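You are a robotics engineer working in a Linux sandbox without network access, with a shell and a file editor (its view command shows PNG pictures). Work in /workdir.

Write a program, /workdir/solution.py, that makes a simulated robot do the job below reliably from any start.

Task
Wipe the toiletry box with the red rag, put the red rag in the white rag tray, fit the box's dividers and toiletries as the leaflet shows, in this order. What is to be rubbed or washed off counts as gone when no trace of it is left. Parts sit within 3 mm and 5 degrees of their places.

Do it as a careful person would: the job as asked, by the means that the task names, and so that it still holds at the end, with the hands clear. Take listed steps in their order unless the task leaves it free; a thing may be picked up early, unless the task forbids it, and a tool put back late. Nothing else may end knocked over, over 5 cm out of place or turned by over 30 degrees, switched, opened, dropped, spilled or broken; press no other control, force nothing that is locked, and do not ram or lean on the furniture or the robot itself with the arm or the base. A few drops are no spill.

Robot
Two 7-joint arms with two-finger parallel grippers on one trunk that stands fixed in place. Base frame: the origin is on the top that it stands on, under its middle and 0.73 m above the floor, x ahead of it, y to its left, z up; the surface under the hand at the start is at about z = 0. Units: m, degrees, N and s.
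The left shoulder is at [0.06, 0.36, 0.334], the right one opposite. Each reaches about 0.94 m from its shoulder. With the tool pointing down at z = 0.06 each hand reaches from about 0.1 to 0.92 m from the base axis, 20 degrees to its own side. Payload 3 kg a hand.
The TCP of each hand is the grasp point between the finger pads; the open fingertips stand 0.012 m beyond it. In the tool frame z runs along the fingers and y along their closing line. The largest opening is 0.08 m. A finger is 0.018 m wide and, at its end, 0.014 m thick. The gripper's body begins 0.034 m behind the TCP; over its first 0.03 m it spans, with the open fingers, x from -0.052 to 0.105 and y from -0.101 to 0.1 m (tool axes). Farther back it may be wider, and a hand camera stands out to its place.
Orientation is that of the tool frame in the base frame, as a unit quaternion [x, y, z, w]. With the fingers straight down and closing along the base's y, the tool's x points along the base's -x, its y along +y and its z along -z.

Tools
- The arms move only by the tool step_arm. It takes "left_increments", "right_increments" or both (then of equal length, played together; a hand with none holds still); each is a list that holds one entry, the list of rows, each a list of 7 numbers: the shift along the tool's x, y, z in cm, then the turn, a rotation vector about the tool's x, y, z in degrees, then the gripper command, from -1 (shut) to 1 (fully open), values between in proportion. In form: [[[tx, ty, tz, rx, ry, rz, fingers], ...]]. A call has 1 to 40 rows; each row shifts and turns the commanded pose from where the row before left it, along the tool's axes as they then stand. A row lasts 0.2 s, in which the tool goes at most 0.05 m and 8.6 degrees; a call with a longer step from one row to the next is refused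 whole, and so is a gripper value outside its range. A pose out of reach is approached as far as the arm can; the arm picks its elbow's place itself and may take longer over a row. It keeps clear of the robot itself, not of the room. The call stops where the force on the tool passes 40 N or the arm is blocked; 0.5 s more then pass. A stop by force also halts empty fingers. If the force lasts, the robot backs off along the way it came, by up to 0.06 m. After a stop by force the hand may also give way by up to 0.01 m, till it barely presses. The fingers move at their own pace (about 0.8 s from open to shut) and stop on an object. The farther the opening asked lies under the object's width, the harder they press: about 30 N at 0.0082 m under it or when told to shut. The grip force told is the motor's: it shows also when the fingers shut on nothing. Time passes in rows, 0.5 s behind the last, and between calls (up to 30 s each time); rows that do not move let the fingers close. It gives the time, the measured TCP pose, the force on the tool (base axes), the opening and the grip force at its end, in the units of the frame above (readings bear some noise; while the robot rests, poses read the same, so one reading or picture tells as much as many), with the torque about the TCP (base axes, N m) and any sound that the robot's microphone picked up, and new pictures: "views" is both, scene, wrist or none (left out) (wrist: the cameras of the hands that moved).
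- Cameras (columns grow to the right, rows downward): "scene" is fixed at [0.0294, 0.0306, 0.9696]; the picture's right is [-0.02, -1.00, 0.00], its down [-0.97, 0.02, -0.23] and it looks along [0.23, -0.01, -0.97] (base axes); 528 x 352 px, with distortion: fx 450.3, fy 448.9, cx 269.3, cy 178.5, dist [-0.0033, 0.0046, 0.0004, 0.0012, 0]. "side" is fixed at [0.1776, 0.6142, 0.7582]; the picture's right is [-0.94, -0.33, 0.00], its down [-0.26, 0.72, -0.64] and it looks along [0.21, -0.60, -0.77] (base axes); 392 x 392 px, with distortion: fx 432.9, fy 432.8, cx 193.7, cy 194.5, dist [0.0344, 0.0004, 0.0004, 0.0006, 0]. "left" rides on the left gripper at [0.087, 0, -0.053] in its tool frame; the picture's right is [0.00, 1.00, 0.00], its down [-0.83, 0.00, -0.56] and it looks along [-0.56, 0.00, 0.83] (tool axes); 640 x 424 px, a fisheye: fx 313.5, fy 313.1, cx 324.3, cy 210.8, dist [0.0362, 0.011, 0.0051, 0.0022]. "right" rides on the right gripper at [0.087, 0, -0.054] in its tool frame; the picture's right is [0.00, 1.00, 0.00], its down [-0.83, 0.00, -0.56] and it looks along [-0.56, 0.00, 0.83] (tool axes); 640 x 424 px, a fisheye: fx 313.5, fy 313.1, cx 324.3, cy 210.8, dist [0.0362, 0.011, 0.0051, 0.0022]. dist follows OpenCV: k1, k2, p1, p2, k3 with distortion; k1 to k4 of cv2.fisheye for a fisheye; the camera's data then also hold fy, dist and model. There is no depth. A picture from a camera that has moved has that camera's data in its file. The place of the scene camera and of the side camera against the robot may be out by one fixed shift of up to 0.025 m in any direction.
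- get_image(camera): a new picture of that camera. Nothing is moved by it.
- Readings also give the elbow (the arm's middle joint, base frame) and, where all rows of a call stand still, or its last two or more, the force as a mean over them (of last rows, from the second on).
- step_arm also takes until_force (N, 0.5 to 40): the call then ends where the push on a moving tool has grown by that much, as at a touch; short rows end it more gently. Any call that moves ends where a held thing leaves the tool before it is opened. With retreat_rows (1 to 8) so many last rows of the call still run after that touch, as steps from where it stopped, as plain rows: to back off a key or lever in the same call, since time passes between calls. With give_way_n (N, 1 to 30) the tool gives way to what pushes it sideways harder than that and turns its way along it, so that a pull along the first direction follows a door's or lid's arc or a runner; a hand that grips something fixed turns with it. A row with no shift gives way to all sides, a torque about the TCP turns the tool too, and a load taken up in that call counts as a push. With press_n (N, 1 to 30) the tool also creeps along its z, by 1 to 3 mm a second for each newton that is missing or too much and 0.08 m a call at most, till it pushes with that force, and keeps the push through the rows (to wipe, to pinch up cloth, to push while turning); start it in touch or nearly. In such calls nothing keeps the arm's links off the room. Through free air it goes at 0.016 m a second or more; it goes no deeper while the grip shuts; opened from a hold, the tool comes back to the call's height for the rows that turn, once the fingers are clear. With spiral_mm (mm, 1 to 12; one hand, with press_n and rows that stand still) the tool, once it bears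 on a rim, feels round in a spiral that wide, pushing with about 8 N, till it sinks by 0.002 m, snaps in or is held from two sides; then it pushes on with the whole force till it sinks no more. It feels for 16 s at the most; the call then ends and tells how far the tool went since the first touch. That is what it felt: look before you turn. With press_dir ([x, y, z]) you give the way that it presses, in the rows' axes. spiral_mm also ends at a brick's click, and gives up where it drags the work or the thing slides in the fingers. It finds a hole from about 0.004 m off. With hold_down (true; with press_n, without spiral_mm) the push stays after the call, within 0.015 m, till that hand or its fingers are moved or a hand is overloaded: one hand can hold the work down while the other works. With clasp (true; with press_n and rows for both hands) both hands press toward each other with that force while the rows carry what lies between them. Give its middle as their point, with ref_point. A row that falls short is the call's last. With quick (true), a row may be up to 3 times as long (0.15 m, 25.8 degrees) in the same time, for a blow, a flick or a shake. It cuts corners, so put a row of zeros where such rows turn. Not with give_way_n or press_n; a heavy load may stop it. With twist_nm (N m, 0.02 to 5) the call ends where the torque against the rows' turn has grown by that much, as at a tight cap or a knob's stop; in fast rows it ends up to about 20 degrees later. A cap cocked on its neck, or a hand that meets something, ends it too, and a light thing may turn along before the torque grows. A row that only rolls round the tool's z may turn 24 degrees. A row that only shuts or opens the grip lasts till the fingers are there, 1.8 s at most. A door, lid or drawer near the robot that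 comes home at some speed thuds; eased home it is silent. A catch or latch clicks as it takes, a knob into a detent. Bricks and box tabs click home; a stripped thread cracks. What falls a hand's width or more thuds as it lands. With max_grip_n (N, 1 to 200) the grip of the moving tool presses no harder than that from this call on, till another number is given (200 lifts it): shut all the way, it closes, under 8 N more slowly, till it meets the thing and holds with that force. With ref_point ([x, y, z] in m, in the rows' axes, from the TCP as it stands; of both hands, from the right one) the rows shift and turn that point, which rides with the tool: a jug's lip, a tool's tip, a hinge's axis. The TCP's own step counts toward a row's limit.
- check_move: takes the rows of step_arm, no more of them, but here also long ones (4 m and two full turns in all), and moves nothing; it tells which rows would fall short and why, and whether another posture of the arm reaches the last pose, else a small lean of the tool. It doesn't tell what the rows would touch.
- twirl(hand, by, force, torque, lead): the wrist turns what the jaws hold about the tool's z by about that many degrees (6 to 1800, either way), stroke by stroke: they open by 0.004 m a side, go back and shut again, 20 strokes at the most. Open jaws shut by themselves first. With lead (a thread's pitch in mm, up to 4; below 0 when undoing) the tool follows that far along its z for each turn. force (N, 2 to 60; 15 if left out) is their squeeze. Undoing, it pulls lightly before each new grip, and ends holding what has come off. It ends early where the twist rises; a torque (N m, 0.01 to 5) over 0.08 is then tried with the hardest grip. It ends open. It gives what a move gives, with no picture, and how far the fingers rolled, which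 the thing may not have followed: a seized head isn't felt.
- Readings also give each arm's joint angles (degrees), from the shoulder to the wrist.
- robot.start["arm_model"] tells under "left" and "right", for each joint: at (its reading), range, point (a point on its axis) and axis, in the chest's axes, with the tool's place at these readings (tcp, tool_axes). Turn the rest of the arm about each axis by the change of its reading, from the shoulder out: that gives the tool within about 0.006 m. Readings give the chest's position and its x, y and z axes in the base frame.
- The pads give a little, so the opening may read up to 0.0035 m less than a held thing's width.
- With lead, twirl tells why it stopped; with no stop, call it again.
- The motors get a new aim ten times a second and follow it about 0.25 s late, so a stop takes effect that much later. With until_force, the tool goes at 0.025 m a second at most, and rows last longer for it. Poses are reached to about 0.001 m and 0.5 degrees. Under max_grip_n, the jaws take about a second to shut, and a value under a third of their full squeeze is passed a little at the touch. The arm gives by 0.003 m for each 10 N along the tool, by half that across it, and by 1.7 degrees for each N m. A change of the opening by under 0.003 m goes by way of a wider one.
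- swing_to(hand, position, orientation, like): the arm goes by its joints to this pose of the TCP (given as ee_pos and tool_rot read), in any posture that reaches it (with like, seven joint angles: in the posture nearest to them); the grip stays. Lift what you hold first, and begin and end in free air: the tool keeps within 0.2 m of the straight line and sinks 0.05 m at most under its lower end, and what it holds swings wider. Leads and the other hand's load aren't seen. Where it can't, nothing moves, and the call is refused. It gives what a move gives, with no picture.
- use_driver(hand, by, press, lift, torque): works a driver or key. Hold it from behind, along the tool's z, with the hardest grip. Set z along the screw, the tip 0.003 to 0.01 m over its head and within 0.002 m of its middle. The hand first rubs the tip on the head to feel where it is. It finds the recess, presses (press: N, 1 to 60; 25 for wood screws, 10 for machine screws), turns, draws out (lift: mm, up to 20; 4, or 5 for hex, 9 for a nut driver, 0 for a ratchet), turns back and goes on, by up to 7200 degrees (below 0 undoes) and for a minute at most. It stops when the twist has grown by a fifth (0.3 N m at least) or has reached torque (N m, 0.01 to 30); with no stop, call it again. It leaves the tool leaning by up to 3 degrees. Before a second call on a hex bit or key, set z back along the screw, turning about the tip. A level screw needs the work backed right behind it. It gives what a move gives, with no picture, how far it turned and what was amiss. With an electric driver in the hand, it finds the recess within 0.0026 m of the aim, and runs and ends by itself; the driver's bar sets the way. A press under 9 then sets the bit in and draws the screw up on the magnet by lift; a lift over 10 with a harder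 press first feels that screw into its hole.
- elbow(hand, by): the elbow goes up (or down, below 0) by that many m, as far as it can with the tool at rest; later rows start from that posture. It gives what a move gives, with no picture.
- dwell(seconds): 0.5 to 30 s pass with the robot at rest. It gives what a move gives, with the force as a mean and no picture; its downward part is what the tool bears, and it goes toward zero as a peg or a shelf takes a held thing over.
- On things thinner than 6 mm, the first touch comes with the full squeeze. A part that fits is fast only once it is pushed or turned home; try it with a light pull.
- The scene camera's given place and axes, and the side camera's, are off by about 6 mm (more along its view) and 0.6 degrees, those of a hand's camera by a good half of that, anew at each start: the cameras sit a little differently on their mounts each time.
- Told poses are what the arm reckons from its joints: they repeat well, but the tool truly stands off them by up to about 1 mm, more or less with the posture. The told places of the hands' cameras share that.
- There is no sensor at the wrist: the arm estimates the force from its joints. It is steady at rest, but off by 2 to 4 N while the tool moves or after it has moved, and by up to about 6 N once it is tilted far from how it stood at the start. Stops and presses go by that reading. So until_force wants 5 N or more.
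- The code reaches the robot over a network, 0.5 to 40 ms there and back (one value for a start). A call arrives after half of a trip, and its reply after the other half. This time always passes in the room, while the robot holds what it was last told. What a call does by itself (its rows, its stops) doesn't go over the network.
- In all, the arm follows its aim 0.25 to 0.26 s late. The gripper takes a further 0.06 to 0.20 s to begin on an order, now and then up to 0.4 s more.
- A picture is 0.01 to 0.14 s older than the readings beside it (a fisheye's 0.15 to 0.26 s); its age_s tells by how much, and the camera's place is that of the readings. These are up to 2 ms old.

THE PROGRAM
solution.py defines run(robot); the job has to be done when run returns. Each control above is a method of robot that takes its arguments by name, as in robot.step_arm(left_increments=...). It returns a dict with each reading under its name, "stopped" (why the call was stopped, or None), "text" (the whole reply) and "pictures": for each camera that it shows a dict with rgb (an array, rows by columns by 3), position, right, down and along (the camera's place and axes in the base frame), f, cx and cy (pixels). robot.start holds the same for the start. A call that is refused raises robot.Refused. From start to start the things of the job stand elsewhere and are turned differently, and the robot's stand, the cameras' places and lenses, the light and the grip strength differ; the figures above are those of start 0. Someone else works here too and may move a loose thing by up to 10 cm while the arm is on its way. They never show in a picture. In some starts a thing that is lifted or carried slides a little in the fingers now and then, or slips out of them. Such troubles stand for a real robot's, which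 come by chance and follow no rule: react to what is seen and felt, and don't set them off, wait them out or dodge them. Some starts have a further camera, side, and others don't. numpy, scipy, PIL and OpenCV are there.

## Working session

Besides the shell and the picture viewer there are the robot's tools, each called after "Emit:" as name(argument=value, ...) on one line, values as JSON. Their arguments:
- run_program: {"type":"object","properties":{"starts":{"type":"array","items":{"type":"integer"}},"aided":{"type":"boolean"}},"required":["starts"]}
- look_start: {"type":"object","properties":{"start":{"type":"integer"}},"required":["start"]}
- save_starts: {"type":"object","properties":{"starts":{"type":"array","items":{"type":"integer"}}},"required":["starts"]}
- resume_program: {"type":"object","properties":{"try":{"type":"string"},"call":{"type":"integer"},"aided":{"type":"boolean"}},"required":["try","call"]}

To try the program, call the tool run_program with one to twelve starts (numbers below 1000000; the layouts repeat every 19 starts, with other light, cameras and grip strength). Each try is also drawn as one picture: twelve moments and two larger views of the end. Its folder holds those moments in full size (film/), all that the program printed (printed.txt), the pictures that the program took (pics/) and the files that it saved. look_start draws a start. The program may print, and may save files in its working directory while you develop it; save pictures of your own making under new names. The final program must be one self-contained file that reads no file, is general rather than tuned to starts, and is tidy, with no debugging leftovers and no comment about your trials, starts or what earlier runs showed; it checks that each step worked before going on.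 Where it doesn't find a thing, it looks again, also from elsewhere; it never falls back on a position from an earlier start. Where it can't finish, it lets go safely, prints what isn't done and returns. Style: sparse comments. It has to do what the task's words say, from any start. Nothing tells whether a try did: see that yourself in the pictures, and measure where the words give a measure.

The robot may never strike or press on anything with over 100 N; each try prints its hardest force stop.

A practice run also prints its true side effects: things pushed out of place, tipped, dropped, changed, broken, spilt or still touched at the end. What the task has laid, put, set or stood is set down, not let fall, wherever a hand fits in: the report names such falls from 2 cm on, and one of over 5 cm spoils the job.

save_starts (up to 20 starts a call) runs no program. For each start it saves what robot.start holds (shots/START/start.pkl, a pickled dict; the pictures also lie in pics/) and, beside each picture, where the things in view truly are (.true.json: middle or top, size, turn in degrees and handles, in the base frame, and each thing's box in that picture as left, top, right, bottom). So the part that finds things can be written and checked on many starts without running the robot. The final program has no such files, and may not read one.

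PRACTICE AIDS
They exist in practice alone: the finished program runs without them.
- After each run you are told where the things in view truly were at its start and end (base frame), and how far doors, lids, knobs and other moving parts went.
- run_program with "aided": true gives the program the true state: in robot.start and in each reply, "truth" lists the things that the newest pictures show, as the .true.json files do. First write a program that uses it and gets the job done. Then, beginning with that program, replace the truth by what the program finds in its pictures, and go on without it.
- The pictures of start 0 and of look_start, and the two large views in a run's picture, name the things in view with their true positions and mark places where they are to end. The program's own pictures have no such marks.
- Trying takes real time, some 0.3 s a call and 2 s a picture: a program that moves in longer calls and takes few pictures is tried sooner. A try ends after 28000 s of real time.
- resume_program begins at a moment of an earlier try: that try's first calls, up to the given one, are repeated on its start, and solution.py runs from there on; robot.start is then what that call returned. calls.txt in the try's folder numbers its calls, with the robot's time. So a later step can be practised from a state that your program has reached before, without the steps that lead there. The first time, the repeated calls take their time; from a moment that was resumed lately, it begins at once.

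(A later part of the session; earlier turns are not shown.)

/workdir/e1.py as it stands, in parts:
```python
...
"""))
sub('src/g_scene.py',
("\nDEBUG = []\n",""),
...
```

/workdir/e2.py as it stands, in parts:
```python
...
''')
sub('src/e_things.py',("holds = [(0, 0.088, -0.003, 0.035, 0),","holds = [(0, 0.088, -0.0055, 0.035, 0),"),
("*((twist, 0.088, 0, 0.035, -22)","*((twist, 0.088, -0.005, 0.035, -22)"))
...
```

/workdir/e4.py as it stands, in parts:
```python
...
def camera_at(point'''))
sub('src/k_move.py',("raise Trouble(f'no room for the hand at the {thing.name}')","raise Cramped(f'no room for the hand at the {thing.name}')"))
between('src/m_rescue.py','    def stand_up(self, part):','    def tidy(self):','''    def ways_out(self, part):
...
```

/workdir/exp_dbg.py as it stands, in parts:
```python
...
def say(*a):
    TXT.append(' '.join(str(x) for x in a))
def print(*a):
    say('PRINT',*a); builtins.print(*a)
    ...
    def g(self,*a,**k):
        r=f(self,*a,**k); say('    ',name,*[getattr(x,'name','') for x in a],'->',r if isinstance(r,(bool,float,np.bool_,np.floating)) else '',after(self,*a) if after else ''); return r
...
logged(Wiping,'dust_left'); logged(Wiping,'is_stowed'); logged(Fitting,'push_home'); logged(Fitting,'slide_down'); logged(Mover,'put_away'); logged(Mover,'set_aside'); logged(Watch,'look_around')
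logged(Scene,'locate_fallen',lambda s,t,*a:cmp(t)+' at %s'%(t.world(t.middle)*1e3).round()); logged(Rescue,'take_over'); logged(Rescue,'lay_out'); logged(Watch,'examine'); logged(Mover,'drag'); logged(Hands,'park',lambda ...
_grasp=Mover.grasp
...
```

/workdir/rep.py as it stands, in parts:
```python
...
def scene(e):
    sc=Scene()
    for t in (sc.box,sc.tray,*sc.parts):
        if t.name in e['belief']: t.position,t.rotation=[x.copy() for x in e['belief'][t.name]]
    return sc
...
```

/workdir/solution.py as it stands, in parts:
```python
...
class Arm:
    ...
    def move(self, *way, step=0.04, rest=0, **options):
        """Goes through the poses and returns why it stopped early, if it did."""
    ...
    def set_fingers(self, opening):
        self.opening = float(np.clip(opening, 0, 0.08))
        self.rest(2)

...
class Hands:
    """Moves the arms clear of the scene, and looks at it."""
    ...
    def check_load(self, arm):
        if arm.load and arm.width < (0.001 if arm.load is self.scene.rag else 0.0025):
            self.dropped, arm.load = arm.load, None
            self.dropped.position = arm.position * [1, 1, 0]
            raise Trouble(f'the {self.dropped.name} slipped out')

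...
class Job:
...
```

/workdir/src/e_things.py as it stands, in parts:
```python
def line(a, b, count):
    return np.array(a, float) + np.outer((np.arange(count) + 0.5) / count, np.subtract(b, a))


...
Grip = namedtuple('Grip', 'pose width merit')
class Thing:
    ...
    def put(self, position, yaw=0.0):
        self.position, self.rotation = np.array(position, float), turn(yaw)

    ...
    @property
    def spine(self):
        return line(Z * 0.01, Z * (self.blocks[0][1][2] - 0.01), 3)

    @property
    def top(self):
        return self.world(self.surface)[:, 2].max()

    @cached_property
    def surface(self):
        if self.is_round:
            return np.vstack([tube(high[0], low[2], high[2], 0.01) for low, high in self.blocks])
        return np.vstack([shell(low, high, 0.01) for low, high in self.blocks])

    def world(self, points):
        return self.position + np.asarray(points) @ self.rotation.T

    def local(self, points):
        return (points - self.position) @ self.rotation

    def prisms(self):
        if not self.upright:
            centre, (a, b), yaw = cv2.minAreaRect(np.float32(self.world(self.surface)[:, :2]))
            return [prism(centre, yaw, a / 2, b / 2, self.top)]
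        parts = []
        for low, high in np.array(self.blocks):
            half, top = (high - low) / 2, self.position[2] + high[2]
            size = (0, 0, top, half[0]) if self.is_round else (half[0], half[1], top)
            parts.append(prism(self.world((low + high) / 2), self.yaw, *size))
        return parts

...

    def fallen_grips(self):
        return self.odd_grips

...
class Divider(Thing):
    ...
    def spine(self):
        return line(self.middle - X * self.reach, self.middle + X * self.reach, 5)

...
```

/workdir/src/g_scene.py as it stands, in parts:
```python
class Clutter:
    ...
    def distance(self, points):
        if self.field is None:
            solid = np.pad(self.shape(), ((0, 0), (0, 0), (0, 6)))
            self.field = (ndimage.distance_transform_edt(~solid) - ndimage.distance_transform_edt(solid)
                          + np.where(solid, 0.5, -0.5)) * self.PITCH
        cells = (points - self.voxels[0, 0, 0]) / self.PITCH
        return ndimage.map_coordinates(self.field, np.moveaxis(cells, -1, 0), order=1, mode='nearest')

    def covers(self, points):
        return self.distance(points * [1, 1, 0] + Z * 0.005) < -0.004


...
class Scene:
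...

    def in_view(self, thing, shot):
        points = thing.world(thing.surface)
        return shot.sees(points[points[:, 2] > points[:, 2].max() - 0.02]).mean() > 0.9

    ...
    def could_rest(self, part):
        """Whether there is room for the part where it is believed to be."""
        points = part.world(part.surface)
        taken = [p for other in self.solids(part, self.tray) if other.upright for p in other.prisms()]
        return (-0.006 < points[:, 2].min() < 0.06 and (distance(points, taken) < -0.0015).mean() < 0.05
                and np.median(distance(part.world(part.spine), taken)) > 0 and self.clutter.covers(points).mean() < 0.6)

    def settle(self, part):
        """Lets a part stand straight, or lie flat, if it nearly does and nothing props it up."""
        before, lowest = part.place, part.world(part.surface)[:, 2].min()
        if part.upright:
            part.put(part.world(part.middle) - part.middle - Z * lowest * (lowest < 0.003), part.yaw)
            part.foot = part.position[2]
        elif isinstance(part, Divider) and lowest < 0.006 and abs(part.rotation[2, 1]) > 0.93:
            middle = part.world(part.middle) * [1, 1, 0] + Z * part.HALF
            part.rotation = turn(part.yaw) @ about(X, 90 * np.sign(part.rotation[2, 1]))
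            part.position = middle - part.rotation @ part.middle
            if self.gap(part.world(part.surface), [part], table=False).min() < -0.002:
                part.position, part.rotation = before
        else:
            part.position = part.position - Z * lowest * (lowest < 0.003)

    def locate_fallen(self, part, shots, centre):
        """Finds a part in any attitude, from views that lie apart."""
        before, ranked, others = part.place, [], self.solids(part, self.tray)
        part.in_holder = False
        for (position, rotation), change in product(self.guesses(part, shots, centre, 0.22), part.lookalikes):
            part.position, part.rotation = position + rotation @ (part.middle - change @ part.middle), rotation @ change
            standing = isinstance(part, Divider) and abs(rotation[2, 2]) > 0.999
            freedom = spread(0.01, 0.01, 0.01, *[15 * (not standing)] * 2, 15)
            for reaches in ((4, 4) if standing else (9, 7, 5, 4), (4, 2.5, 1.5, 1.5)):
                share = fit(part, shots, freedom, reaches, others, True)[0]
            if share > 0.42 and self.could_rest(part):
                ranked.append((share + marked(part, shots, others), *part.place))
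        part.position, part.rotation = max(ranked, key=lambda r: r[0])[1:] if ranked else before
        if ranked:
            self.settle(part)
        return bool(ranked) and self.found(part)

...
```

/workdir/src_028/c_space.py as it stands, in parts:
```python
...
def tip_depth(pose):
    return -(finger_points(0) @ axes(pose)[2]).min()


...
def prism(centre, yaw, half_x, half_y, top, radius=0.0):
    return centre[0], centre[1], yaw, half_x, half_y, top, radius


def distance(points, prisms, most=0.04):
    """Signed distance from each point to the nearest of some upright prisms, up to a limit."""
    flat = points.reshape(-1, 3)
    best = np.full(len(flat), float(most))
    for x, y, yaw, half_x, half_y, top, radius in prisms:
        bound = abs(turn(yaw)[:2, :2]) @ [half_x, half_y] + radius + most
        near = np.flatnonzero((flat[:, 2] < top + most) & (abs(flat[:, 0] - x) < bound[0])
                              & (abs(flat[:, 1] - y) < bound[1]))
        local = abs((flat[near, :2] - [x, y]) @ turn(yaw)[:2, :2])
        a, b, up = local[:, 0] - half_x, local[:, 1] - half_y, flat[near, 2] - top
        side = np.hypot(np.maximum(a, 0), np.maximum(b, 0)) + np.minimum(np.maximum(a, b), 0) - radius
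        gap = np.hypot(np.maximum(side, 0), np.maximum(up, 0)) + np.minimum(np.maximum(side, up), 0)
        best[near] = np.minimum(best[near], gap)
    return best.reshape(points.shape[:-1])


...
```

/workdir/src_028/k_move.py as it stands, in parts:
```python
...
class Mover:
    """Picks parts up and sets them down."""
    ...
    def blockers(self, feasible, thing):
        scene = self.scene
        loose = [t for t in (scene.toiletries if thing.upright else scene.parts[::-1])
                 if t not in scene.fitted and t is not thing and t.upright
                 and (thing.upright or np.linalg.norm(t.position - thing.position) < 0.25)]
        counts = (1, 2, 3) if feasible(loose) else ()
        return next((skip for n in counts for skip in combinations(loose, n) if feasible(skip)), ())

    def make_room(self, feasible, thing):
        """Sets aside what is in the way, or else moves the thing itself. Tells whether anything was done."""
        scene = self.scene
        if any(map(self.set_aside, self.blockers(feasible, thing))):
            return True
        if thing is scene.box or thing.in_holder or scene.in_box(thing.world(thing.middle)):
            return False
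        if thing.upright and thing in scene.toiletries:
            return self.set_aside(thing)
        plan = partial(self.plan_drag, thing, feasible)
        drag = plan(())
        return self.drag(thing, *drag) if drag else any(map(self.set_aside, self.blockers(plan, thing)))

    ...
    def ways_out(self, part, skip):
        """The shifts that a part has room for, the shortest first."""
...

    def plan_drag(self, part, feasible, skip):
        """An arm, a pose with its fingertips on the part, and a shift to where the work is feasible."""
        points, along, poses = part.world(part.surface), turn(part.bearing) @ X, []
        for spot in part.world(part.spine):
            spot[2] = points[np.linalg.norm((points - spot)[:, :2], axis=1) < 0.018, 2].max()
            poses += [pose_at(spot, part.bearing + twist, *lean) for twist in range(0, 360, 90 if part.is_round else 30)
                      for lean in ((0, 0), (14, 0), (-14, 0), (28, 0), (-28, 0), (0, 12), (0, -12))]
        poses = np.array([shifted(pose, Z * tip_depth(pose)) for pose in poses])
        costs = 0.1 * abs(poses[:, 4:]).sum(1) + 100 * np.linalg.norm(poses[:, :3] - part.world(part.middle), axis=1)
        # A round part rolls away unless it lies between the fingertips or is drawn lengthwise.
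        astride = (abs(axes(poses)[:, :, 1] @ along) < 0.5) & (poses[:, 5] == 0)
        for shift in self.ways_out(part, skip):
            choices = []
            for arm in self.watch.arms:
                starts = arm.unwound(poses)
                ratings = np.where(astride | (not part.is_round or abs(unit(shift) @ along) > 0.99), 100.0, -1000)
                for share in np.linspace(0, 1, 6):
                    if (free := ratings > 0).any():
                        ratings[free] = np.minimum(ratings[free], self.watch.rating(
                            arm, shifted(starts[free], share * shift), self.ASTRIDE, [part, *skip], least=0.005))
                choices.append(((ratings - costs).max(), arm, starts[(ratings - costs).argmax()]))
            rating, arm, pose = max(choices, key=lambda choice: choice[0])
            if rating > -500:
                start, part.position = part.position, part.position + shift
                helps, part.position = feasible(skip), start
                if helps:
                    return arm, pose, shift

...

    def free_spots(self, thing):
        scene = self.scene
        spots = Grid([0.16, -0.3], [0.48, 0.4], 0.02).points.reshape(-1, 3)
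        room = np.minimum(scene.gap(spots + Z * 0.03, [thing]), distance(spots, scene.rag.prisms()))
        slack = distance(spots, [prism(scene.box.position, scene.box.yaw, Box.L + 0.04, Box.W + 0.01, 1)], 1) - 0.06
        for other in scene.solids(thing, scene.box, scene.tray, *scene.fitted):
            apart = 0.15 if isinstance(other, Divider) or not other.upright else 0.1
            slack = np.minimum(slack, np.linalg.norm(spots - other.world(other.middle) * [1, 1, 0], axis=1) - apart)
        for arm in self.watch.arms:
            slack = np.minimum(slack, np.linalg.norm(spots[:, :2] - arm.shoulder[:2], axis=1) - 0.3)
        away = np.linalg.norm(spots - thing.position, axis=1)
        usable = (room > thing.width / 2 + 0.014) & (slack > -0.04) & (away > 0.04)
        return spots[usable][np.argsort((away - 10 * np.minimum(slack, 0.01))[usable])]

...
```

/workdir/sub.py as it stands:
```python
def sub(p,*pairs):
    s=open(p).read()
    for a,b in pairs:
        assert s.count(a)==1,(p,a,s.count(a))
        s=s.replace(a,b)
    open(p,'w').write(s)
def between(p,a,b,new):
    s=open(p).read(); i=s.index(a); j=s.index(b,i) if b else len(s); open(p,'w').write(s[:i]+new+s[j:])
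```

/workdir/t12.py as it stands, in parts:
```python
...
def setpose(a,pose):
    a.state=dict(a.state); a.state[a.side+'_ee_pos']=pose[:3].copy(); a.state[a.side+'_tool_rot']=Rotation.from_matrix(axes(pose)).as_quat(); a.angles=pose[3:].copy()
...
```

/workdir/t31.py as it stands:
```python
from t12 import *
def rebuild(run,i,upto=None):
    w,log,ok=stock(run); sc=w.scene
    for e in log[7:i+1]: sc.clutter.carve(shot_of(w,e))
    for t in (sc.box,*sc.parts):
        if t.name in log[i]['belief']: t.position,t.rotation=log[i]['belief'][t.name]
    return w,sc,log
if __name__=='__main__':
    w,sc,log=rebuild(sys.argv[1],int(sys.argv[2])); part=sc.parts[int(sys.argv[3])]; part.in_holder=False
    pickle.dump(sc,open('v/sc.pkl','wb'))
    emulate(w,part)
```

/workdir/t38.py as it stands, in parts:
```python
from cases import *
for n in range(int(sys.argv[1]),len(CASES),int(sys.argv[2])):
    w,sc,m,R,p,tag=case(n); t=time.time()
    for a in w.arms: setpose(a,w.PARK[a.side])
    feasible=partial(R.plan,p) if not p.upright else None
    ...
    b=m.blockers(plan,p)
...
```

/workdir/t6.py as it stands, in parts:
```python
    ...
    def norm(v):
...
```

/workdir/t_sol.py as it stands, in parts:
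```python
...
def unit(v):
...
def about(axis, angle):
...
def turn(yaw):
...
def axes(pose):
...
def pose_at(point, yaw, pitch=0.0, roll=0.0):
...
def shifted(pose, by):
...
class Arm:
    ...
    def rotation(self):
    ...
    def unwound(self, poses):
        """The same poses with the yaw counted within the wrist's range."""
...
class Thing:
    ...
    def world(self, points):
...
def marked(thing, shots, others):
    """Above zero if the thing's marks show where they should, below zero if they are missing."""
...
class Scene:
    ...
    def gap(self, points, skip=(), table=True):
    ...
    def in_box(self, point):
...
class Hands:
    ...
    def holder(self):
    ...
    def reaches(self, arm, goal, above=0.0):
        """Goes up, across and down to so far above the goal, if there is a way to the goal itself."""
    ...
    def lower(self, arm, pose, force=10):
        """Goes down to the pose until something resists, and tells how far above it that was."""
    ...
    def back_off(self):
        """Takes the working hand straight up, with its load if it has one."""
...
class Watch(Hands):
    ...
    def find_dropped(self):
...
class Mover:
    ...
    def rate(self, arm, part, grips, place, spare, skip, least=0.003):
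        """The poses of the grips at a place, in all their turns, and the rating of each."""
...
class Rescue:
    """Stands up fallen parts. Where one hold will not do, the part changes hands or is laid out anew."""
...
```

```bash
cd /workdir && cat > /tmp/e.py <<'E'
from sub import *
sub('src/g_scene.py',
("""        return (-0.006 < points[:, 2].min() < 0.06 and (distance(points, taken) < -0.0015).mean() < 0.05
                and np.median(distance(part.world(part.spine), taken)) > 0 and self.clutter.covers(points).mean() < 0.6)
""","""        return (-0.006 < points[:, 2].min() < 0.06 and (distance(points, taken) < -0.0015).mean() < 0.2
                and np.median(distance(part.world(part.spine), taken)) > 0.003
                and self.clutter.covers(points).mean() < 0.6)
"""),
("""            if share > 0.42 and self.could_rest(part):
                ranked.append((share + marked(part, shots, others), *part.place))
""","""            quality = share + marked(part, shots, others)
            if share > 0.42 and quality > (0.62 if isinstance(part, Divider) else 0.42) and self.could_rest(part):
                ranked.append((quality, *part.place))
"""))
E
PYTHONPATH=. python /tmp/e.py; grep -h "left the tool" runs/0[12]*/trace.txt | cut -c1-70 | head -30; grep "drag \|PRINT\|set_aside [a-z]* [a-z]* [a-z]* *->\|locate_fallen\|press_n" runs/028_start6/trace.txt | cut -c1-140 | sed -n 4,34p;  python showlog.py runs/028_start6 1 17 23; cp v/m.png v/m1.png; python showlog.py runs/028_start13 1 11 12; python -c "
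import cv2,numpy as np; cv2.imwrite('v/m.png',np.vstack([cv2.imread('v/m1.png')[:360],cv2.imread('v/m.png')[:360]]))"
```

```text
t287   play right 27 {} [288.1 262.6 218.9] F [ 0.2  1.2 -0.2] w0.0 st
t317   play left 15 {} [ 263.9 -161.3  161.9] F [-0.8  0.1  0.2] w0.0 
t500   play left 29 {} [ 468.5 -152.4  283.9] F [ 0.1 -1.2 -0.2] w0.0 
t424   play right 22 {} [ 404.8 -113.3  179.8] F [ 0.2 -2.3 -0.3] w0.0
t386   play right 9 {} [ 281.4 -101.6   75.8] F [-0.9  0.5  1.5] w0.0 
t333   play right 17 {} [360.3 144.8 193.8] F [ 0.5  1.2 -0.3] w0.0 st
t145   play left 11 {} [249.8 -16.7  64.3] F [ 0.1 -0.1  0.5] w0.0 sto
t205   play left 2 {} [285.   -0.5 329.3] F [-1.2  2.5  4.1] w5.7 stop
t678   play right 19 {} [340.8 219.7 206.3] F [-0.6 -0.6 -0.7] w0.0 st
t1022   play right 42 {} [239.9 -77.1 218.7] F [ 3.3  0.1 -1.6] w0.0 s
t1226   play left 4 {} [390.6 -62.7  38. ] F [-0.1  1.1  1.1] w0.0 sto
t68   play right 9 {} [287.5 -21.4  95.5] F [ 1.3  0.  -0.8] w0.0 stop
     locate_fallen second short divider   -> True err [-0.6 -2.4  0.1] yaw -0.1 tilt 7/0 at [284. -65.  30.]
     locate_fallen first short divider   -> False err [-0.9 17.6 -5. ] yaw 4.0 tilt 73/0 at [287. -20.  22.]
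     locate_fallen first short divider   -> True err [-0.5  0.1 -0.5] yaw -0.1 tilt 73/69 at [288. -38.  27.]
     set_aside second short divider -> False 
t217   play left 9 {'press_n': 5, 'until_force': 18} [327.  -40.1  43.5] F [-1.8  3.3  5.3] w0.0 
     locate_fallen second short divider   -> True err [-0.7 -3.1 -1.2] yaw -0.5 tilt 9/0 at [291. -67.  30.]
     locate_fallen long divider   -> True err [-0.5  0.3 -0.8] yaw 0.3 tilt 0/0 at [ 290. -102.   29.]
     locate_fallen first short divider   -> True err [-0.8 -0.1 -0.8] yaw -0.3 tilt 75/70 at [298. -39.  26.]
     drag first short divider    -> True 
     set_aside second short divider -> False 
t266   play left 8 {'press_n': 5, 'until_force': 18} [364.  -45.2  44.2] F [-2.   1.8  6.4] w0.0 
     locate_fallen second short divider   -> True err [-0.9 -3.1 -0.7] yaw -0.1 tilt 8/0 at [299. -67.  30.]
     locate_fallen long divider   -> True err [-0.5  0.4 -0.8] yaw -0.4 tilt 0/0 at [ 295. -102.   29.]
     locate_fallen first short divider   -> True err [-0.4  0.2 -0.6] yaw -0.1 tilt 74/68 at [310. -40.  26.]
     drag first short divider    -> True 
     set_aside second short divider -> False 
t315   play left 8 {'press_n': 5, 'until_force': 18} [348.4 -45.6  44.3] F [-4.   3.   4.6] w0.0 
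     locate_fallen second short divider   -> True err [-0.7 -3.7 -1.2] yaw -0.1 tilt 10/0 at [310. -70.  31.]
     locate_fallen long divider   -> True err [-0.3  0.3 -0.9] yaw -0.4 tilt 0/0 at [ 307. -104.   29.]
     locate_fallen first short divider   -> True err [-1.4  0.2 -1. ] yaw -0.1 tilt 75/70 at [325. -43.  26.]
     drag first short divider    -> True 
     set_aside second short divider -> False 
t364   play left 8 {'press_n': 5, 'until_force': 18} [350.  -12.3  38.4] F [-0.7  1.1 -0.2] w0.0 
     locate_fallen first short divider   -> True err [-1.1  1.   1.1] yaw -0.1 tilt 75/62 at [325. -42.  28.]
     drag first short divider    -> True 
     set_aside second short divider -> False 
     locate_fallen first short divider   -> True err [-0.9  0.9 -0.4] yaw -0.1 tilt 75/63 at [325. -42.  27.]
     drag first short divider    -> True 
PRINT Trying again: no room for the hand at the first short divider
     set_aside second short divider -> False 
t495   play left 9 {'press_n': 5, 'until_force': 18} [375.2 -16.6  36.1] F [ 0.8  0.9 -0.8] w0.0 
```

View /workdir/v/m.png

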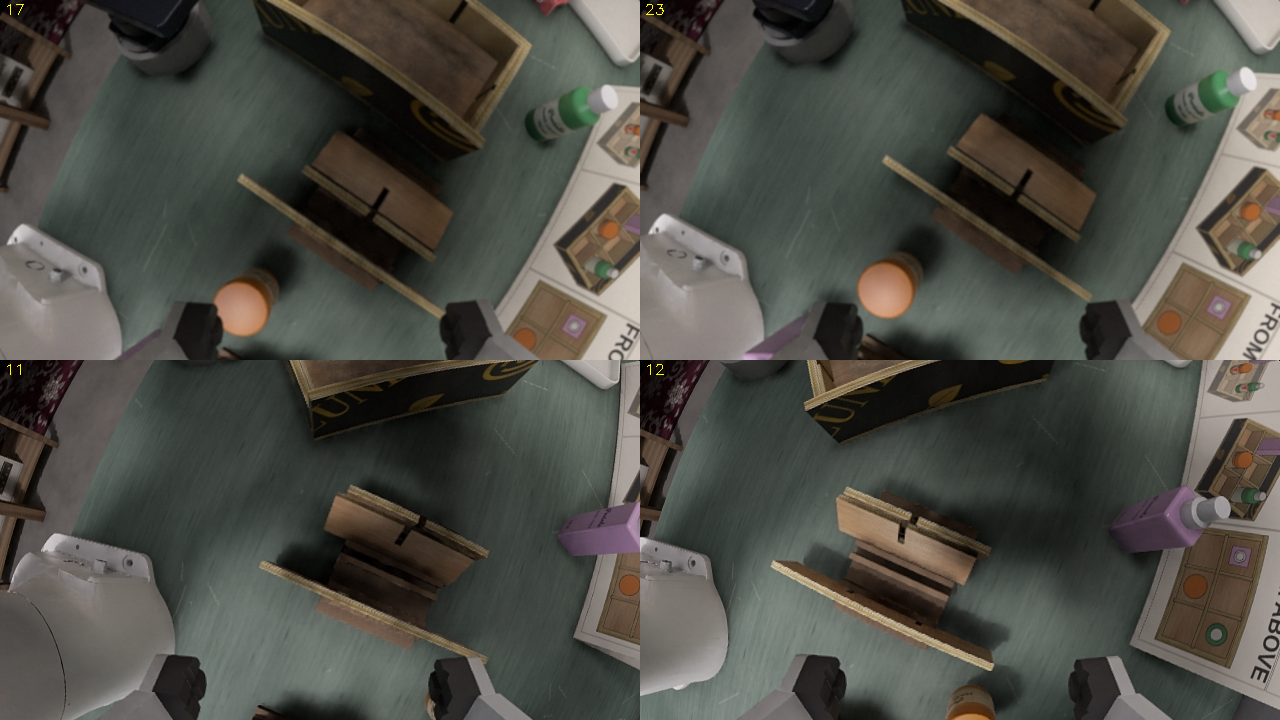

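```bash
cd /workdir && cat > /tmp/e.py <<'E'
from sub import *
sub('src/e_things.py',
("""            centre, (a, b), yaw = cv2.minAreaRect(np.float32(self.world(self.surface)[:, :2]))
            return [prism(centre, yaw, a / 2, b / 2, self.top)]
""","""            return [bounding_prism(self.world(corners)) for corners in self.pieces]
"""),
("""    def world(self, points):
""","""    @cached_property
    def pieces(self):
        \"\"\"The corners of small blocks that fill it, for when it lies aslant.\"\"\"
        return [self.surface[abs(self.surface[:, 2] - z) < self.height / 5]
                for z in np.array([0.15, 0.5, 0.85]) * self.height]

    def world(self, points):
"""),
("""    @cached_property
    def odd_grips(self):
        grips = [Grip(pose_at([x, 0, height]""","""    @cached_property
    def pieces(self):
        x, z = np.linspace(-self.reach, self.reach, 4), np.linspace(0, self.HEIGHT, 5)
        return [list(product(x[i:i + 2], (-self.HALF, self.HALF), z[j:j + 2])) for i, j in np.ndindex(3, 4)]

    @cached_property
    def odd_grips(self):
        grips = [Grip(pose_at([x, 0, height]"""))
sub('src/e_things.py',('"""The corners of small blocks that fill it, for when it lies aslant."""','"""Groups of points that bound it piece by piece, for when it lies aslant."""'),
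("bounding_prism(self.world(corners)) for corners in self.pieces","bounding_prism(self.world(piece)) for piece in self.pieces"))
sub('src/c_space.py',
("""def distance(points, prisms""","""def bounding_prism(points):
    centre, (a, b), yaw = cv2.minAreaRect(np.float32(points[:, :2]))
    return prism(centre, yaw, a / 2, b / 2, points[:, 2].max())


def distance(points, prisms"""))
between('src/k_move.py',"    def plan_drag(","    def free_spots(",'''    def touches(self, part, way):
        """Spots for the fingertips, and whether they are behind an end of the part rather than on top of it."""
        points, along = part.world(part.surface), unit(part.spine[-1] - part.spine[0])
        if isinstance(part, Divider) and part.top > 0.012 and not part.upright:
            sense = way @ turn(part.bearing) @ X
            ends = part.world(line(0 * Z, Z * part.height, 4) - sense * part.reach * along) - 0.018 * way
            return np.maximum(ends - Z * 0.005, [-1, -1, 0.002])[:4 * (abs(sense) > 0.99)], True
        spots = part.world(part.spine)
        spots[:, 2] = [points[np.linalg.norm((points - spot)[:, :2], axis=1) < 0.018, 2].max() for spot in spots]
        return spots, False

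    def plan_nudge(self, part, feasible, skip):
        """A way to slide the part with the fingertips to where the work is feasible."""
        along = turn(part.bearing) @ X
        leans = (0, 0), (14, 0), (-14, 0), (28, 0), (-28, 0), (0, 12), (0, -12)
        for shift in self.ways_out(part, skip):
            spots, behind = self.touches(part, unit(shift))
            if not len(spots):
                continue
            poses = [pose_at(spot, part.bearing + twist, *lean)
                     for spot, twist, lean in product(spots, range(0, 360, 90 if part.is_round or behind else 30), leans)]
            poses = np.array([shifted(pose, Z * tip_depth(pose)) for pose in poses])
            costs = 0.1 * abs(poses[:, 4:]).sum(1) + 100 * np.linalg.norm(poses[:, :3] - spots.mean(0), axis=1)
            # A round part rolls away unless it lies between the fingertips or is drawn lengthwise.
            steady = ((abs(axes(poses)[:, :, 1] @ along) < 0.5) & (poses[:, 5] == 0)
                      | (not part.is_round or abs(unit(shift) @ along) > 0.99))
            travel, choices = shift + 0.007 * behind * unit(shift), []
            for arm in self.watch.arms:
                starts, ratings = arm.unwound(poses), np.where(steady, 100.0, -1000)
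                for share in np.linspace(0, 1, 6):
                    if (free := ratings > 0).any():
                        ratings[free] = np.minimum(ratings[free], self.watch.rating(
                            arm, shifted(starts[free], share * travel), self.ASTRIDE * part.is_round,
                            skip if behind and not share else [part, *skip], least=0.002 if behind else 0.005))
                choices.append(((ratings - costs).max(), arm, starts[(ratings - costs).argmax()]))
            rating, arm, pose = max(choices, key=lambda choice: choice[0])
            if rating > -500:
                start, part.position = part.position, part.position + shift
                helps, part.position = feasible(skip), start
                if helps:
                    return arm, pose, travel, behind

    def nudge(self, part, arm, pose, travel, behind):
        watch, arm.opening = self.watch, self.ASTRIDE * part.is_round
        if watch.reaches(arm, pose, 0.06):
            arm.refused.append(pose)
            part.put(part.world(part.middle) * [1, 1, 0] + travel)
            watch.dropped = part
            if watch.lower(arm, shifted(pose, Z * 0.006), 8) < 0.003:
                touched = watch.run(arm, shifted(pose, -Z * 0.009 * (not behind)), step=0.002, until_force=5)
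                if behind or touched:
                    press = {} if behind else {'press_n': 5, 'press_dir': arm.downward}
                    watch.run(arm, shifted(arm.pose, travel), step=0.004, until_force=14, **press)
            watch.back_off()
            watch.find_dropped()
        return True

''')
sub('src/k_move.py',
("""        plan = partial(self.plan_drag, thing, feasible)
        drag = plan(())
        return self.drag(thing, *drag) if drag else""","""        plan = partial(self.plan_nudge, thing, feasible)
        nudge = plan(())
        return self.nudge(thing, *nudge) if nudge else"""))
E
PYTHONPATH=. python /tmp/e.py; sed -i "s/logged(Mover,'drag')/logged(Mover,'nudge')/" exp_dbg.py; sed -i 's/plan_drag/plan_nudge/' t38.py; cat > t47.py <<'E'
from t31 import *
for run,i,k in (('028_start6',25,0),('028_start13',13,0),('028_start17',25,0),('028_start8',19,1),('028_start1',25,2),('028_start2',16,0)):
    w,sc,log=rebuild(run,i); p=sc.parts[k]; p.in_holder=False; sc.fitted={t:None for t in sc.parts if sc.in_box(t.position) and t is not p}
    for a in w.arms: setpose(a,w.PARK[a.side])
    if run=='028_start8': p.rotation=turn(2)@about(X,59); p.position=np.array([.314,-.106,.013])-p.rotation@p.middle
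    m=Mover(w); R=Rescue(w,m); t=time.time(); feasible=partial(R.plan,p); tag=run+' %s tilt %.0f'%((p.world(p.middle)*1e3).round(),np.degrees(np.arccos(p.rotation[2,2])))
    if feasible(()): print(tag,'direct'); continue
    b=m.blockers(feasible,p)
    print(tag,'blockers',[(x.name[:3],any(m.plan(x,s,x.yaw) for s in m.free_spots(x)[:40:4])) for x in b])
    plan=partial(m.plan_nudge,p,feasible); d=plan(())
    if d: print('   nudge',d[0].side,d[1].round(3),d[2].round(2),d[3],'%.0fs'%(time.time()-t),flush=True); continue
    b=m.blockers(plan,p)
    print('   nudge after' if b else '   NONE',[x.name[:3] for x in b],'%.0fs'%(time.time()-t),flush=True)
E
python t47.py
```

```text
028_start6 [288. -38.  27.] tilt 69 blockers [('sec', False)]
   nudge left [  0.204  -0.037   0.037 -94.089  14.      0.   ] [ 0.05 -0.    0.  ] True 12s
028_start13 [ 289. -156.   28.] tilt 37 blockers []
   NONE [] 6s
028_start17 [127. -96.  27.] tilt 67 blockers [('lon', False)]
   NONE [] 11s
028_start8 [ 314. -106.   13.] tilt 59 blockers []
   nudge after ['ton'] 6s
028_start1 [188. -11.  15.] tilt 123 blockers []
   NONE [] 2s
028_start2 [ 273. -108.   13.] tilt 64 blockers []
   nudge after ['sec'] 46s
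```

```bash
cd /workdir && cat > t48.py <<'E'
from t31 import *
for run,i,k in (('028_start6',25,0),('028_start13',13,0),('028_start17',25,0),('028_start8',19,1),('028_start1',25,2),('028_start2',16,0)):
    w,sc,log=rebuild(run,i); p=sc.parts[k]; p.in_holder=False; sc.fitted={t:None for t in sc.parts if sc.in_box(t.position) and t is not p}
    for a in w.arms: setpose(a,w.PARK[a.side])
    if run=='028_start8': p.rotation=turn(2)@about(X,59); p.position=np.array([.314,-.106,.013])-p.rotation@p.middle
    m=Mover(w); R=Rescue(w,m); print(run,'gap now %.1f'%(1e3*sc.gap(p.world(p.surface),[p],False).min()),[(t.name[:3],(t.position*1e3).round()) for t in sc.parts if t is not p])
    for sh in m.ways_out(p,()):
        sp,b=m.touches(p,unit(sh))
        if not len(sp): continue
        calls=[]
        def f(skip): calls.append(R.plan(p,skip)); return calls[-1]
        m2=Mover(w); m2.ways_out=lambda *a:[sh]; m2.plan_nudge(p,f,())
        print('   ',sh.round(2),'pose',bool(calls),'helps',bool(calls and calls[0]))
    if run=='028_start6':
        o=sc.parts[1]
        for a in w.arms: print([(g.pose[[0,2,4]].round(3),r.max().round()) for g,r in zip(o.grips,m.rate(a,o,o.grips,o.place,0.018,())[1]) if r.max()>-500][:5], len(m.free_spots(o)))
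E
python t48.py
```

```text
028_start6 gap now -4.4 [('sec', array([284., -66.,   7.])), ('lon', array([ 282., -101.,    7.])), ('bal', array([ 232., -183.,   -1.])), ('lot', array([410., 126.,  -0.])), ('ton', array([ 181., -289.,   -2.]))]
    [-0.04  0.    0.  ] pose True helps False
    [ 0.04 -0.    0.  ] pose True helps True
    [-0.08  0.01  0.  ] pose True helps False
    [ 0.08 -0.01  0.  ] pose True helps False
    [-0.13  0.01  0.  ] pose True helps False
[] 109
[] 109
028_start13 gap now -7.7 [('sec', array([ 296., -143.,    8.])), ('lon', array([ 296., -222.,    8.])), ('bal', array([ 407., -281.,    0.])), ('lot', array([ 503., -312.,   -0.])), ('ton', array([484., -58.,  -0.]))]
    [ 0.04 -0.    0.  ] pose False helps False
    [-0.04  0.    0.  ] pose False helps False
    [ 0.08 -0.    0.  ] pose False helps False
    [-0.08  0.    0.  ] pose False helps False
    [ 0.13 -0.    0.  ] pose False helps False
    [-0.13  0.    0.  ] pose False helps False
    [-0.19  0.    0.  ] pose False helps False
028_start17 gap now -4.3 [('sec', array([130., -39.,   7.])), ('lon', array([ 129., -123.,    7.])), ('bal', array([ 456., -175.,    1.])), ('lot', array([288., -77.,  -1.])), ('ton', array([372., 100.,  -0.]))]
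    [ 0.04 -0.    0.  ] pose False helps False
    [-0.04  0.    0.  ] pose True helps False
    [-0.08  0.    0.  ] pose False helps False
    [-0.13  0.    0.  ] pose False helps False
    [-0.19  0.    0.  ] pose False helps False
028_start8 gap now -2.8 [('fir', array([274., -10.,   7.])), ('lon', array([ 359., -217.,    7.])), ('bal', array([ 272., -312.,   -0.])), ('lot', array([ 162., -245.,   -1.])), ('ton', array([ 154., -164.,   -0.]))]
    [0.04 0.   0.  ] pose False helps False
    [-0.04 -0.    0.  ] pose False helps False
    [0.08 0.   0.  ] pose False helps False
    [-0.08 -0.    0.  ] pose False helps False
    [0.13 0.   0.  ] pose False helps False
    [-0.13 -0.    0.  ] pose False helps False
    [-0.19 -0.01  0.  ] pose False helps False
028_start1 gap now -0.8 [('fir', array([237., 107.,   7.])), ('sec', array([169.,  95.,   7.])), ('bal', array([  59., -219.,   -3.])), ('lot', array([ 428., -174.,    3.])), ('ton', array([ 355., -242.,    1.]))]
    [0.04 0.   0.  ] pose False helps False
    [0.08 0.   0.  ] pose False helps False
    [0.13 0.   0.  ] pose False helps False
028_start2 gap now 0.5 [('sec', array([ 329., -152.,    8.])), ('lon', array([ 315., -230.,    8.])), ('bal', array([ 331., -319.,   -0.])), ('lot', array([ 540., -287.,   -0.])), ('ton', array([ 472., -172.,   -1.]))]
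    [0.04 0.02 0.  ] pose True helps False
    [-0.04 -0.02  0.  ] pose True helps False
    [0.07 0.03 0.  ] pose True helps False
    [-0.07 -0.03  0.  ] pose False helps False
    [0.12 0.06 0.  ] pose False helps False
    [-0.12 -0.06  0.  ] pose True helps False
    [0.17 0.08 0.  ] pose False helps False
    [-0.17 -0.08  0.  ] pose False helps False
```

```bash
cd /workdir && cat > /tmp/e.py <<'E'
from sub import *
between('src/k_move.py',"    def touches(","    def nudge(",'''    def touches(self, part, way):
        """Groups of spots for the fingertips, and whether they are behind an end of the part or on top of it."""
        points, level = part.world(part.surface), turn(part.bearing)
        sense = way @ level @ X
        if isinstance(part, Divider) and not part.upright and part.top > 0.012 and abs(sense) > 0.99:
            end = part.world(line(0 * Z, Z * part.height, 4) - X * sense * part.reach) - 0.018 * way - Z * 0.005
            yield np.vstack([np.maximum(end + level @ Y * y, [-1, -1, 0.002]) for y in (-0.006, 0, 0.006)]), True
        # Pressing on a part that lies on the holder would take the holder along.
        if distance(part.world(part.middle) * [1, 1, 0], self.scene.holder.values()) > 0:
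            spots = part.world(part.spine)
            spots[:, 2] = [points[np.linalg.norm((points - spot)[:, :2], axis=1) < 0.018, 2].max() for spot in spots]
            yield spots, False

    def best_nudge(self, part, spots, behind, travel, skip):
        leans = (0, 0), (14, 0), (-14, 0), (28, 0), (-28, 0), (0, 12), (0, -12)
        poses = [pose_at(spot, part.bearing + twist, *lean)
                 for spot, twist, lean in product(spots, range(0, 360, 90 if part.is_round or behind else 30), leans)]
        poses = np.array([shifted(pose, Z * tip_depth(pose)) for pose in poses])
        # A round part rolls away unless it lies between the fingertips or is drawn lengthwise.
        along = turn(part.bearing) @ X
        if part.is_round and abs(unit(travel) @ along) < 0.99:
            poses = poses[(abs(axes(poses)[:, :, 1] @ along) < 0.5) & (poses[:, 5] == 0)]
        costs = 0.1 * abs(poses[:, 4:]).sum(1) + 100 * np.linalg.norm(poses[:, :3] - spots.mean(0), axis=1)
        best, nudge = -500, None
        for arm in self.watch.arms:
            starts, ratings = arm.unwound(poses), np.full(len(poses), 100.0)
            for share in np.linspace(0, 1, 6):
                if (free := ratings > 0).any():
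                    ratings[free] = np.minimum(ratings[free], self.watch.rating(
                        arm, shifted(starts[free], share * travel), self.ASTRIDE * part.is_round,
                        skip if behind and not share else [part, *skip], least=0.002 if behind else 0.005))
            if (ratings - costs).max() > best:
                best, nudge = (ratings - costs).max(), (arm, starts[(ratings - costs).argmax()], travel, behind)
        return nudge

    def plan_nudge(self, part, feasible, skip):
        """A way to slide the part with the fingertips to where the work is feasible."""
        for shift in self.ways_out(part, skip):
            nudges = (self.best_nudge(part, spots, behind, shift + 0.007 * behind * unit(shift), skip)
                      for spots, behind in self.touches(part, unit(shift)))
            if nudge := next(filter(None, nudges), None):
                start, part.position = part.position, part.position + shift
                helps, part.position = feasible(skip), start
                if helps:
                    return nudge

''')
E
PYTHONPATH=. python /tmp/e.py; python t47.py; sed -i 's/        sp,b=m.touches(p,unit(sh))/        sp=list(m.touches(p,unit(sh)))/' t48.py; python t48.py | grep -v "pose False"
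```

```text
028_start6 [288. -38.  27.] tilt 69 blockers [('sec', False)]
   nudge right [ 0.204 -0.031  0.038 85.911  0.    12.   ] [ 0.05 -0.    0.  ] True 12s
028_start13 [ 289. -156.   28.] tilt 37 blockers []
   NONE [] 10s
028_start17 [127. -96.  27.] tilt 67 blockers [('lon', False)]
   NONE [] 14s
028_start8 [ 314. -106.   13.] tilt 59 blockers []
   nudge left [  0.288  -0.107   0.042 -88.     28.      0.   ] [0.08 0.   0.  ] False 6s
028_start1 [188. -11.  15.] tilt 123 blockers []
   nudge right [ 0.188 -0.011  0.044 92.126 14.     0.   ] [0.08 0.   0.  ] False 5s
028_start2 [ 273. -108.   13.] tilt 64 blockers []
   nudge left [  0.249  -0.119   0.035 -64.784  14.      0.   ] [-0.08  0.01  0.  ] False 8s
028_start6 gap now -4.4 [('sec', array([284., -66.,   7.])), ('lon', array([ 282., -101.,    7.])), ('bal', array([ 232., -183.,   -1.])), ('lot', array([410., 126.,  -0.])), ('ton', array([ 181., -289.,   -2.]))]
    [-0.04  0.    0.  ] pose True helps False
    [ 0.04 -0.    0.  ] pose True helps True
    [-0.08  0.01  0.  ] pose True helps False
    [ 0.08 -0.01  0.  ] pose True helps False
    [-0.13  0.01  0.  ] pose True helps False
[] 109
[] 109
028_start13 gap now -7.7 [('sec', array([ 296., -143.,    8.])), ('lon', array([ 296., -222.,    8.])), ('bal', array([ 407., -281.,    0.])), ('lot', array([ 503., -312.,   -0.])), ('ton', array([484., -58.,  -0.]))]
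028_start17 gap now -4.3 [('sec', array([130., -39.,   7.])), ('lon', array([ 129., -123.,    7.])), ('bal', array([ 456., -175.,    1.])), ('lot', array([288., -77.,  -1.])), ('ton', array([372., 100.,  -0.]))]
    [-0.04  0.    0.  ] pose True helps False
    [-0.08  0.    0.  ] pose True helps False
028_start8 gap now -2.8 [('fir', array([274., -10.,   7.])), ('lon', array([ 359., -217.,    7.])), ('bal', array([ 272., -312.,   -0.])), ('lot', array([ 162., -245.,   -1.])), ('ton', array([ 154., -164.,   -0.]))]
    [0.04 0.   0.  ] pose True helps False
    [-0.04 -0.    0.  ] pose True helps False
    [0.08 0.   0.  ] pose True helps True
    [-0.08 -0.    0.  ] pose True helps False
028_start1 gap now -0.8 [('fir', array([237., 107.,   7.])), ('sec', array([169.,  95.,   7.])), ('bal', array([  59., -219.,   -3.])), ('lot', array([ 428., -174.,    3.])), ('ton', array([ 355., -242.,    1.]))]
    [0.04 0.   0.  ] pose True helps False
    [0.08 0.   0.  ] pose True helps True
    [0.13 0.   0.  ] pose True helps True
028_start2 gap now 0.5 [('sec', array([ 329., -152.,    8.])), ('lon', array([ 315., -230.,    8.])), ('bal', array([ 331., -319.,   -0.])), ('lot', array([ 540., -287.,   -0.])), ('ton', array([ 472., -172.,   -1.]))]
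    [0.04 0.02 0.  ] pose True helps False
    [-0.04  0.    0.  ] pose True helps False
    [-0.04 -0.02  0.  ] pose True helps False
    [0.07 0.03 0.  ] pose True helps False
    [-0.08  0.01  0.  ] pose True helps True
    [-0.07 -0.03  0.  ] pose True helps True
    [0.12 0.06 0.  ] pose True helps True
    [-0.12 -0.06  0.  ] pose True helps False
    [0.17 0.08 0.  ] pose True helps False
    [-0.17 -0.08  0.  ] pose True helps True
```

```bash
cd /workdir && sed -i 's/for y in (-0.006, 0, 0.006)\]), True/for y in (-0.009, 0, 0.009)]), True/' src/k_move.py && python t47.py && python t48.py | grep -A8 start13
```

```text
028_start6 [288. -38.  27.] tilt 69 blockers [('sec', False)]
   nudge left [  0.204  -0.038   0.041 -94.089  14.      0.   ] [ 0.05 -0.    0.  ] True 13s
028_start13 [ 289. -156.   28.] tilt 37 blockers []
   NONE [] 13s
028_start17 [127. -96.  27.] tilt 67 blockers [('lon', False)]
   NONE [] 15s
028_start8 [ 314. -106.   13.] tilt 59 blockers []
   nudge left [  0.288  -0.107   0.042 -88.     28.      0.   ] [0.08 0.   0.  ] False 6s
028_start1 [188. -11.  15.] tilt 123 blockers []
   nudge right [ 0.188 -0.011  0.044 92.126 14.     0.   ] [0.08 0.   0.  ] False 5s
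028_start2 [ 273. -108.   13.] tilt 64 blockers []
   nudge left [  0.249  -0.119   0.035 -64.784  14.      0.   ] [-0.08  0.01  0.  ] False 8s
028_start13 gap now -7.7 [('sec', array([ 296., -143.,    8.])), ('lon', array([ 296., -222.,    8.])), ('bal', array([ 407., -281.,    0.])), ('lot', array([ 503., -312.,   -0.])), ('ton', array([484., -58.,  -0.]))]
    [ 0.04 -0.    0.  ] pose True helps False
    [-0.04  0.    0.  ] pose True helps False
    [ 0.08 -0.    0.  ] pose True helps False
    [-0.08  0.    0.  ] pose True helps False
    [ 0.13 -0.    0.  ] pose True helps False
    [-0.13  0.    0.  ] pose True helps False
    [-0.19  0.    0.  ] pose True helps False
028_start17 gap now -4.3 [('sec', array([130., -39.,   7.])), ('lon', array([ 129., -123.,    7.])), ('bal', array([ 456., -175.,    1.])), ('lot', array([288., -77.,  -1.])), ('ton', array([372., 100.,  -0.]))]
```

```bash
cd /workdir && cat > /tmp/e.py <<'E'
from sub import *
sub('src/k_move.py',
("""                start, part.position = part.position, part.position + shift
                helps, part.position = feasible(skip), start
                if helps:
""","""                before, part.position = part.place, part.position + shift
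                if nudge[-1] and not self.scene.on_holder(part):
                    part.lie_flat()
                helps, (part.position, part.rotation) = feasible(skip), before
                if helps:
"""),
("        if distance(part.world(part.middle) * [1, 1, 0], self.scene.holder.values()) > 0:","        if not self.scene.on_holder(part):"))
sub('src/g_scene.py',
("""    def in_view(self""","""    def on_holder(self, part):
        return distance(part.world(part.middle) * [1, 1, 0], self.holder.values()) < 0

    def in_view(self"""),
("""            middle = part.world(part.middle) * [1, 1, 0] + Z * part.HALF
            part.rotation = turn(part.yaw) @ about(X, 90 * np.sign(part.rotation[2, 1]))
            part.position = middle - part.rotation @ part.middle
""","""            part.lie_flat()
"""))
sub('src/e_things.py',
("""    def fallen_grips(self):
        \"\"\"If it lies""","""    def lie_flat(self):
        middle = self.world(self.middle) * [1, 1, 0] + Z * self.HALF
        self.rotation = turn(self.yaw) @ about(X, np.copysign(90, self.rotation[2, 1]))
        self.position = middle - self.rotation @ self.middle

    def fallen_grips(self):
        \"\"\"If it lies"""))
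E
PYTHONPATH=. python /tmp/e.py; python t47.py; cat > exp_a3.py <<'E'
# harness variant: short dividers are let go just above the holder
_init3=Job.__init__
def init3(self,robot):
    _init3(self,robot); global LOW
    P=self.scene.parts; DROP.clear(); LOW={P[0]} if RND.random()<0.6 else {P[1]}
    if RND.random()<0.5: LOW.add(P[2])
    DROP.add(P[3+RND.integers(3)])
Job.__init__=init3
_hrun3=Hands.run
def hrun3(self,arm,*way,**o):
    import sys
    if arm.load in LOW and sys._getframe(1).f_code.co_name=='reaches' and sys._getframe(3).f_code.co_name=='bring':
        LOW.discard(arm.load); part=arm.load
        side=part.rotation[:,1]*RND.choice([-1,1])*RND.uniform(0.004,0.016)
        pose=shifted(arm.pose,Z*RND.uniform(0.025,0.09)); pose2=shifted(pose,side); pose2[5]+=RND.uniform(-8,8)
        arm.move(pose,pose2); arm.set_fingers(0.022); arm.set_fingers(0)
        builtins.print('LET GO',part.name,'t%.0f'%arm.state['clock'],np.round(arm.position*1e3)); say('LETGO',part.name)
        return self.check_load(arm)
    return _hrun3(self,arm,*way,**o)
Hands.run=hrun3
E
rm -rf src_029; cp -r src src_029; cat src/*.py exp_dbg.py exp_a.py exp_a3.py > solution.py && python -c "import solution"
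```

```text
028_start6 [288. -38.  27.] tilt 69 blockers [('sec', False)]
   nudge left [  0.204  -0.038   0.041 -94.089  14.      0.   ] [ 0.05 -0.    0.  ] True 13s
028_start13 [ 289. -156.   28.] tilt 37 blockers []
   nudge left [  0.372  -0.163   0.041 -90.372  14.      0.   ] [-0.14  0.    0.  ] True 6s
028_start17 [127. -96.  27.] tilt 67 blockers [('lon', False)]
   NONE [] 14s
028_start8 [ 314. -106.   13.] tilt 59 blockers []
   nudge left [  0.288  -0.107   0.042 -88.     28.      0.   ] [0.08 0.   0.  ] False 6s
028_start1 [188. -11.  15.] tilt 123 blockers []
   nudge right [ 0.188 -0.011  0.044 92.126 14.     0.   ] [0.08 0.   0.  ] False 5s
028_start2 [ 273. -108.   13.] tilt 64 blockers []
   nudge left [  0.249  -0.119   0.035 -64.784  14.      0.   ] [-0.08  0.01  0.  ] False 7s
```

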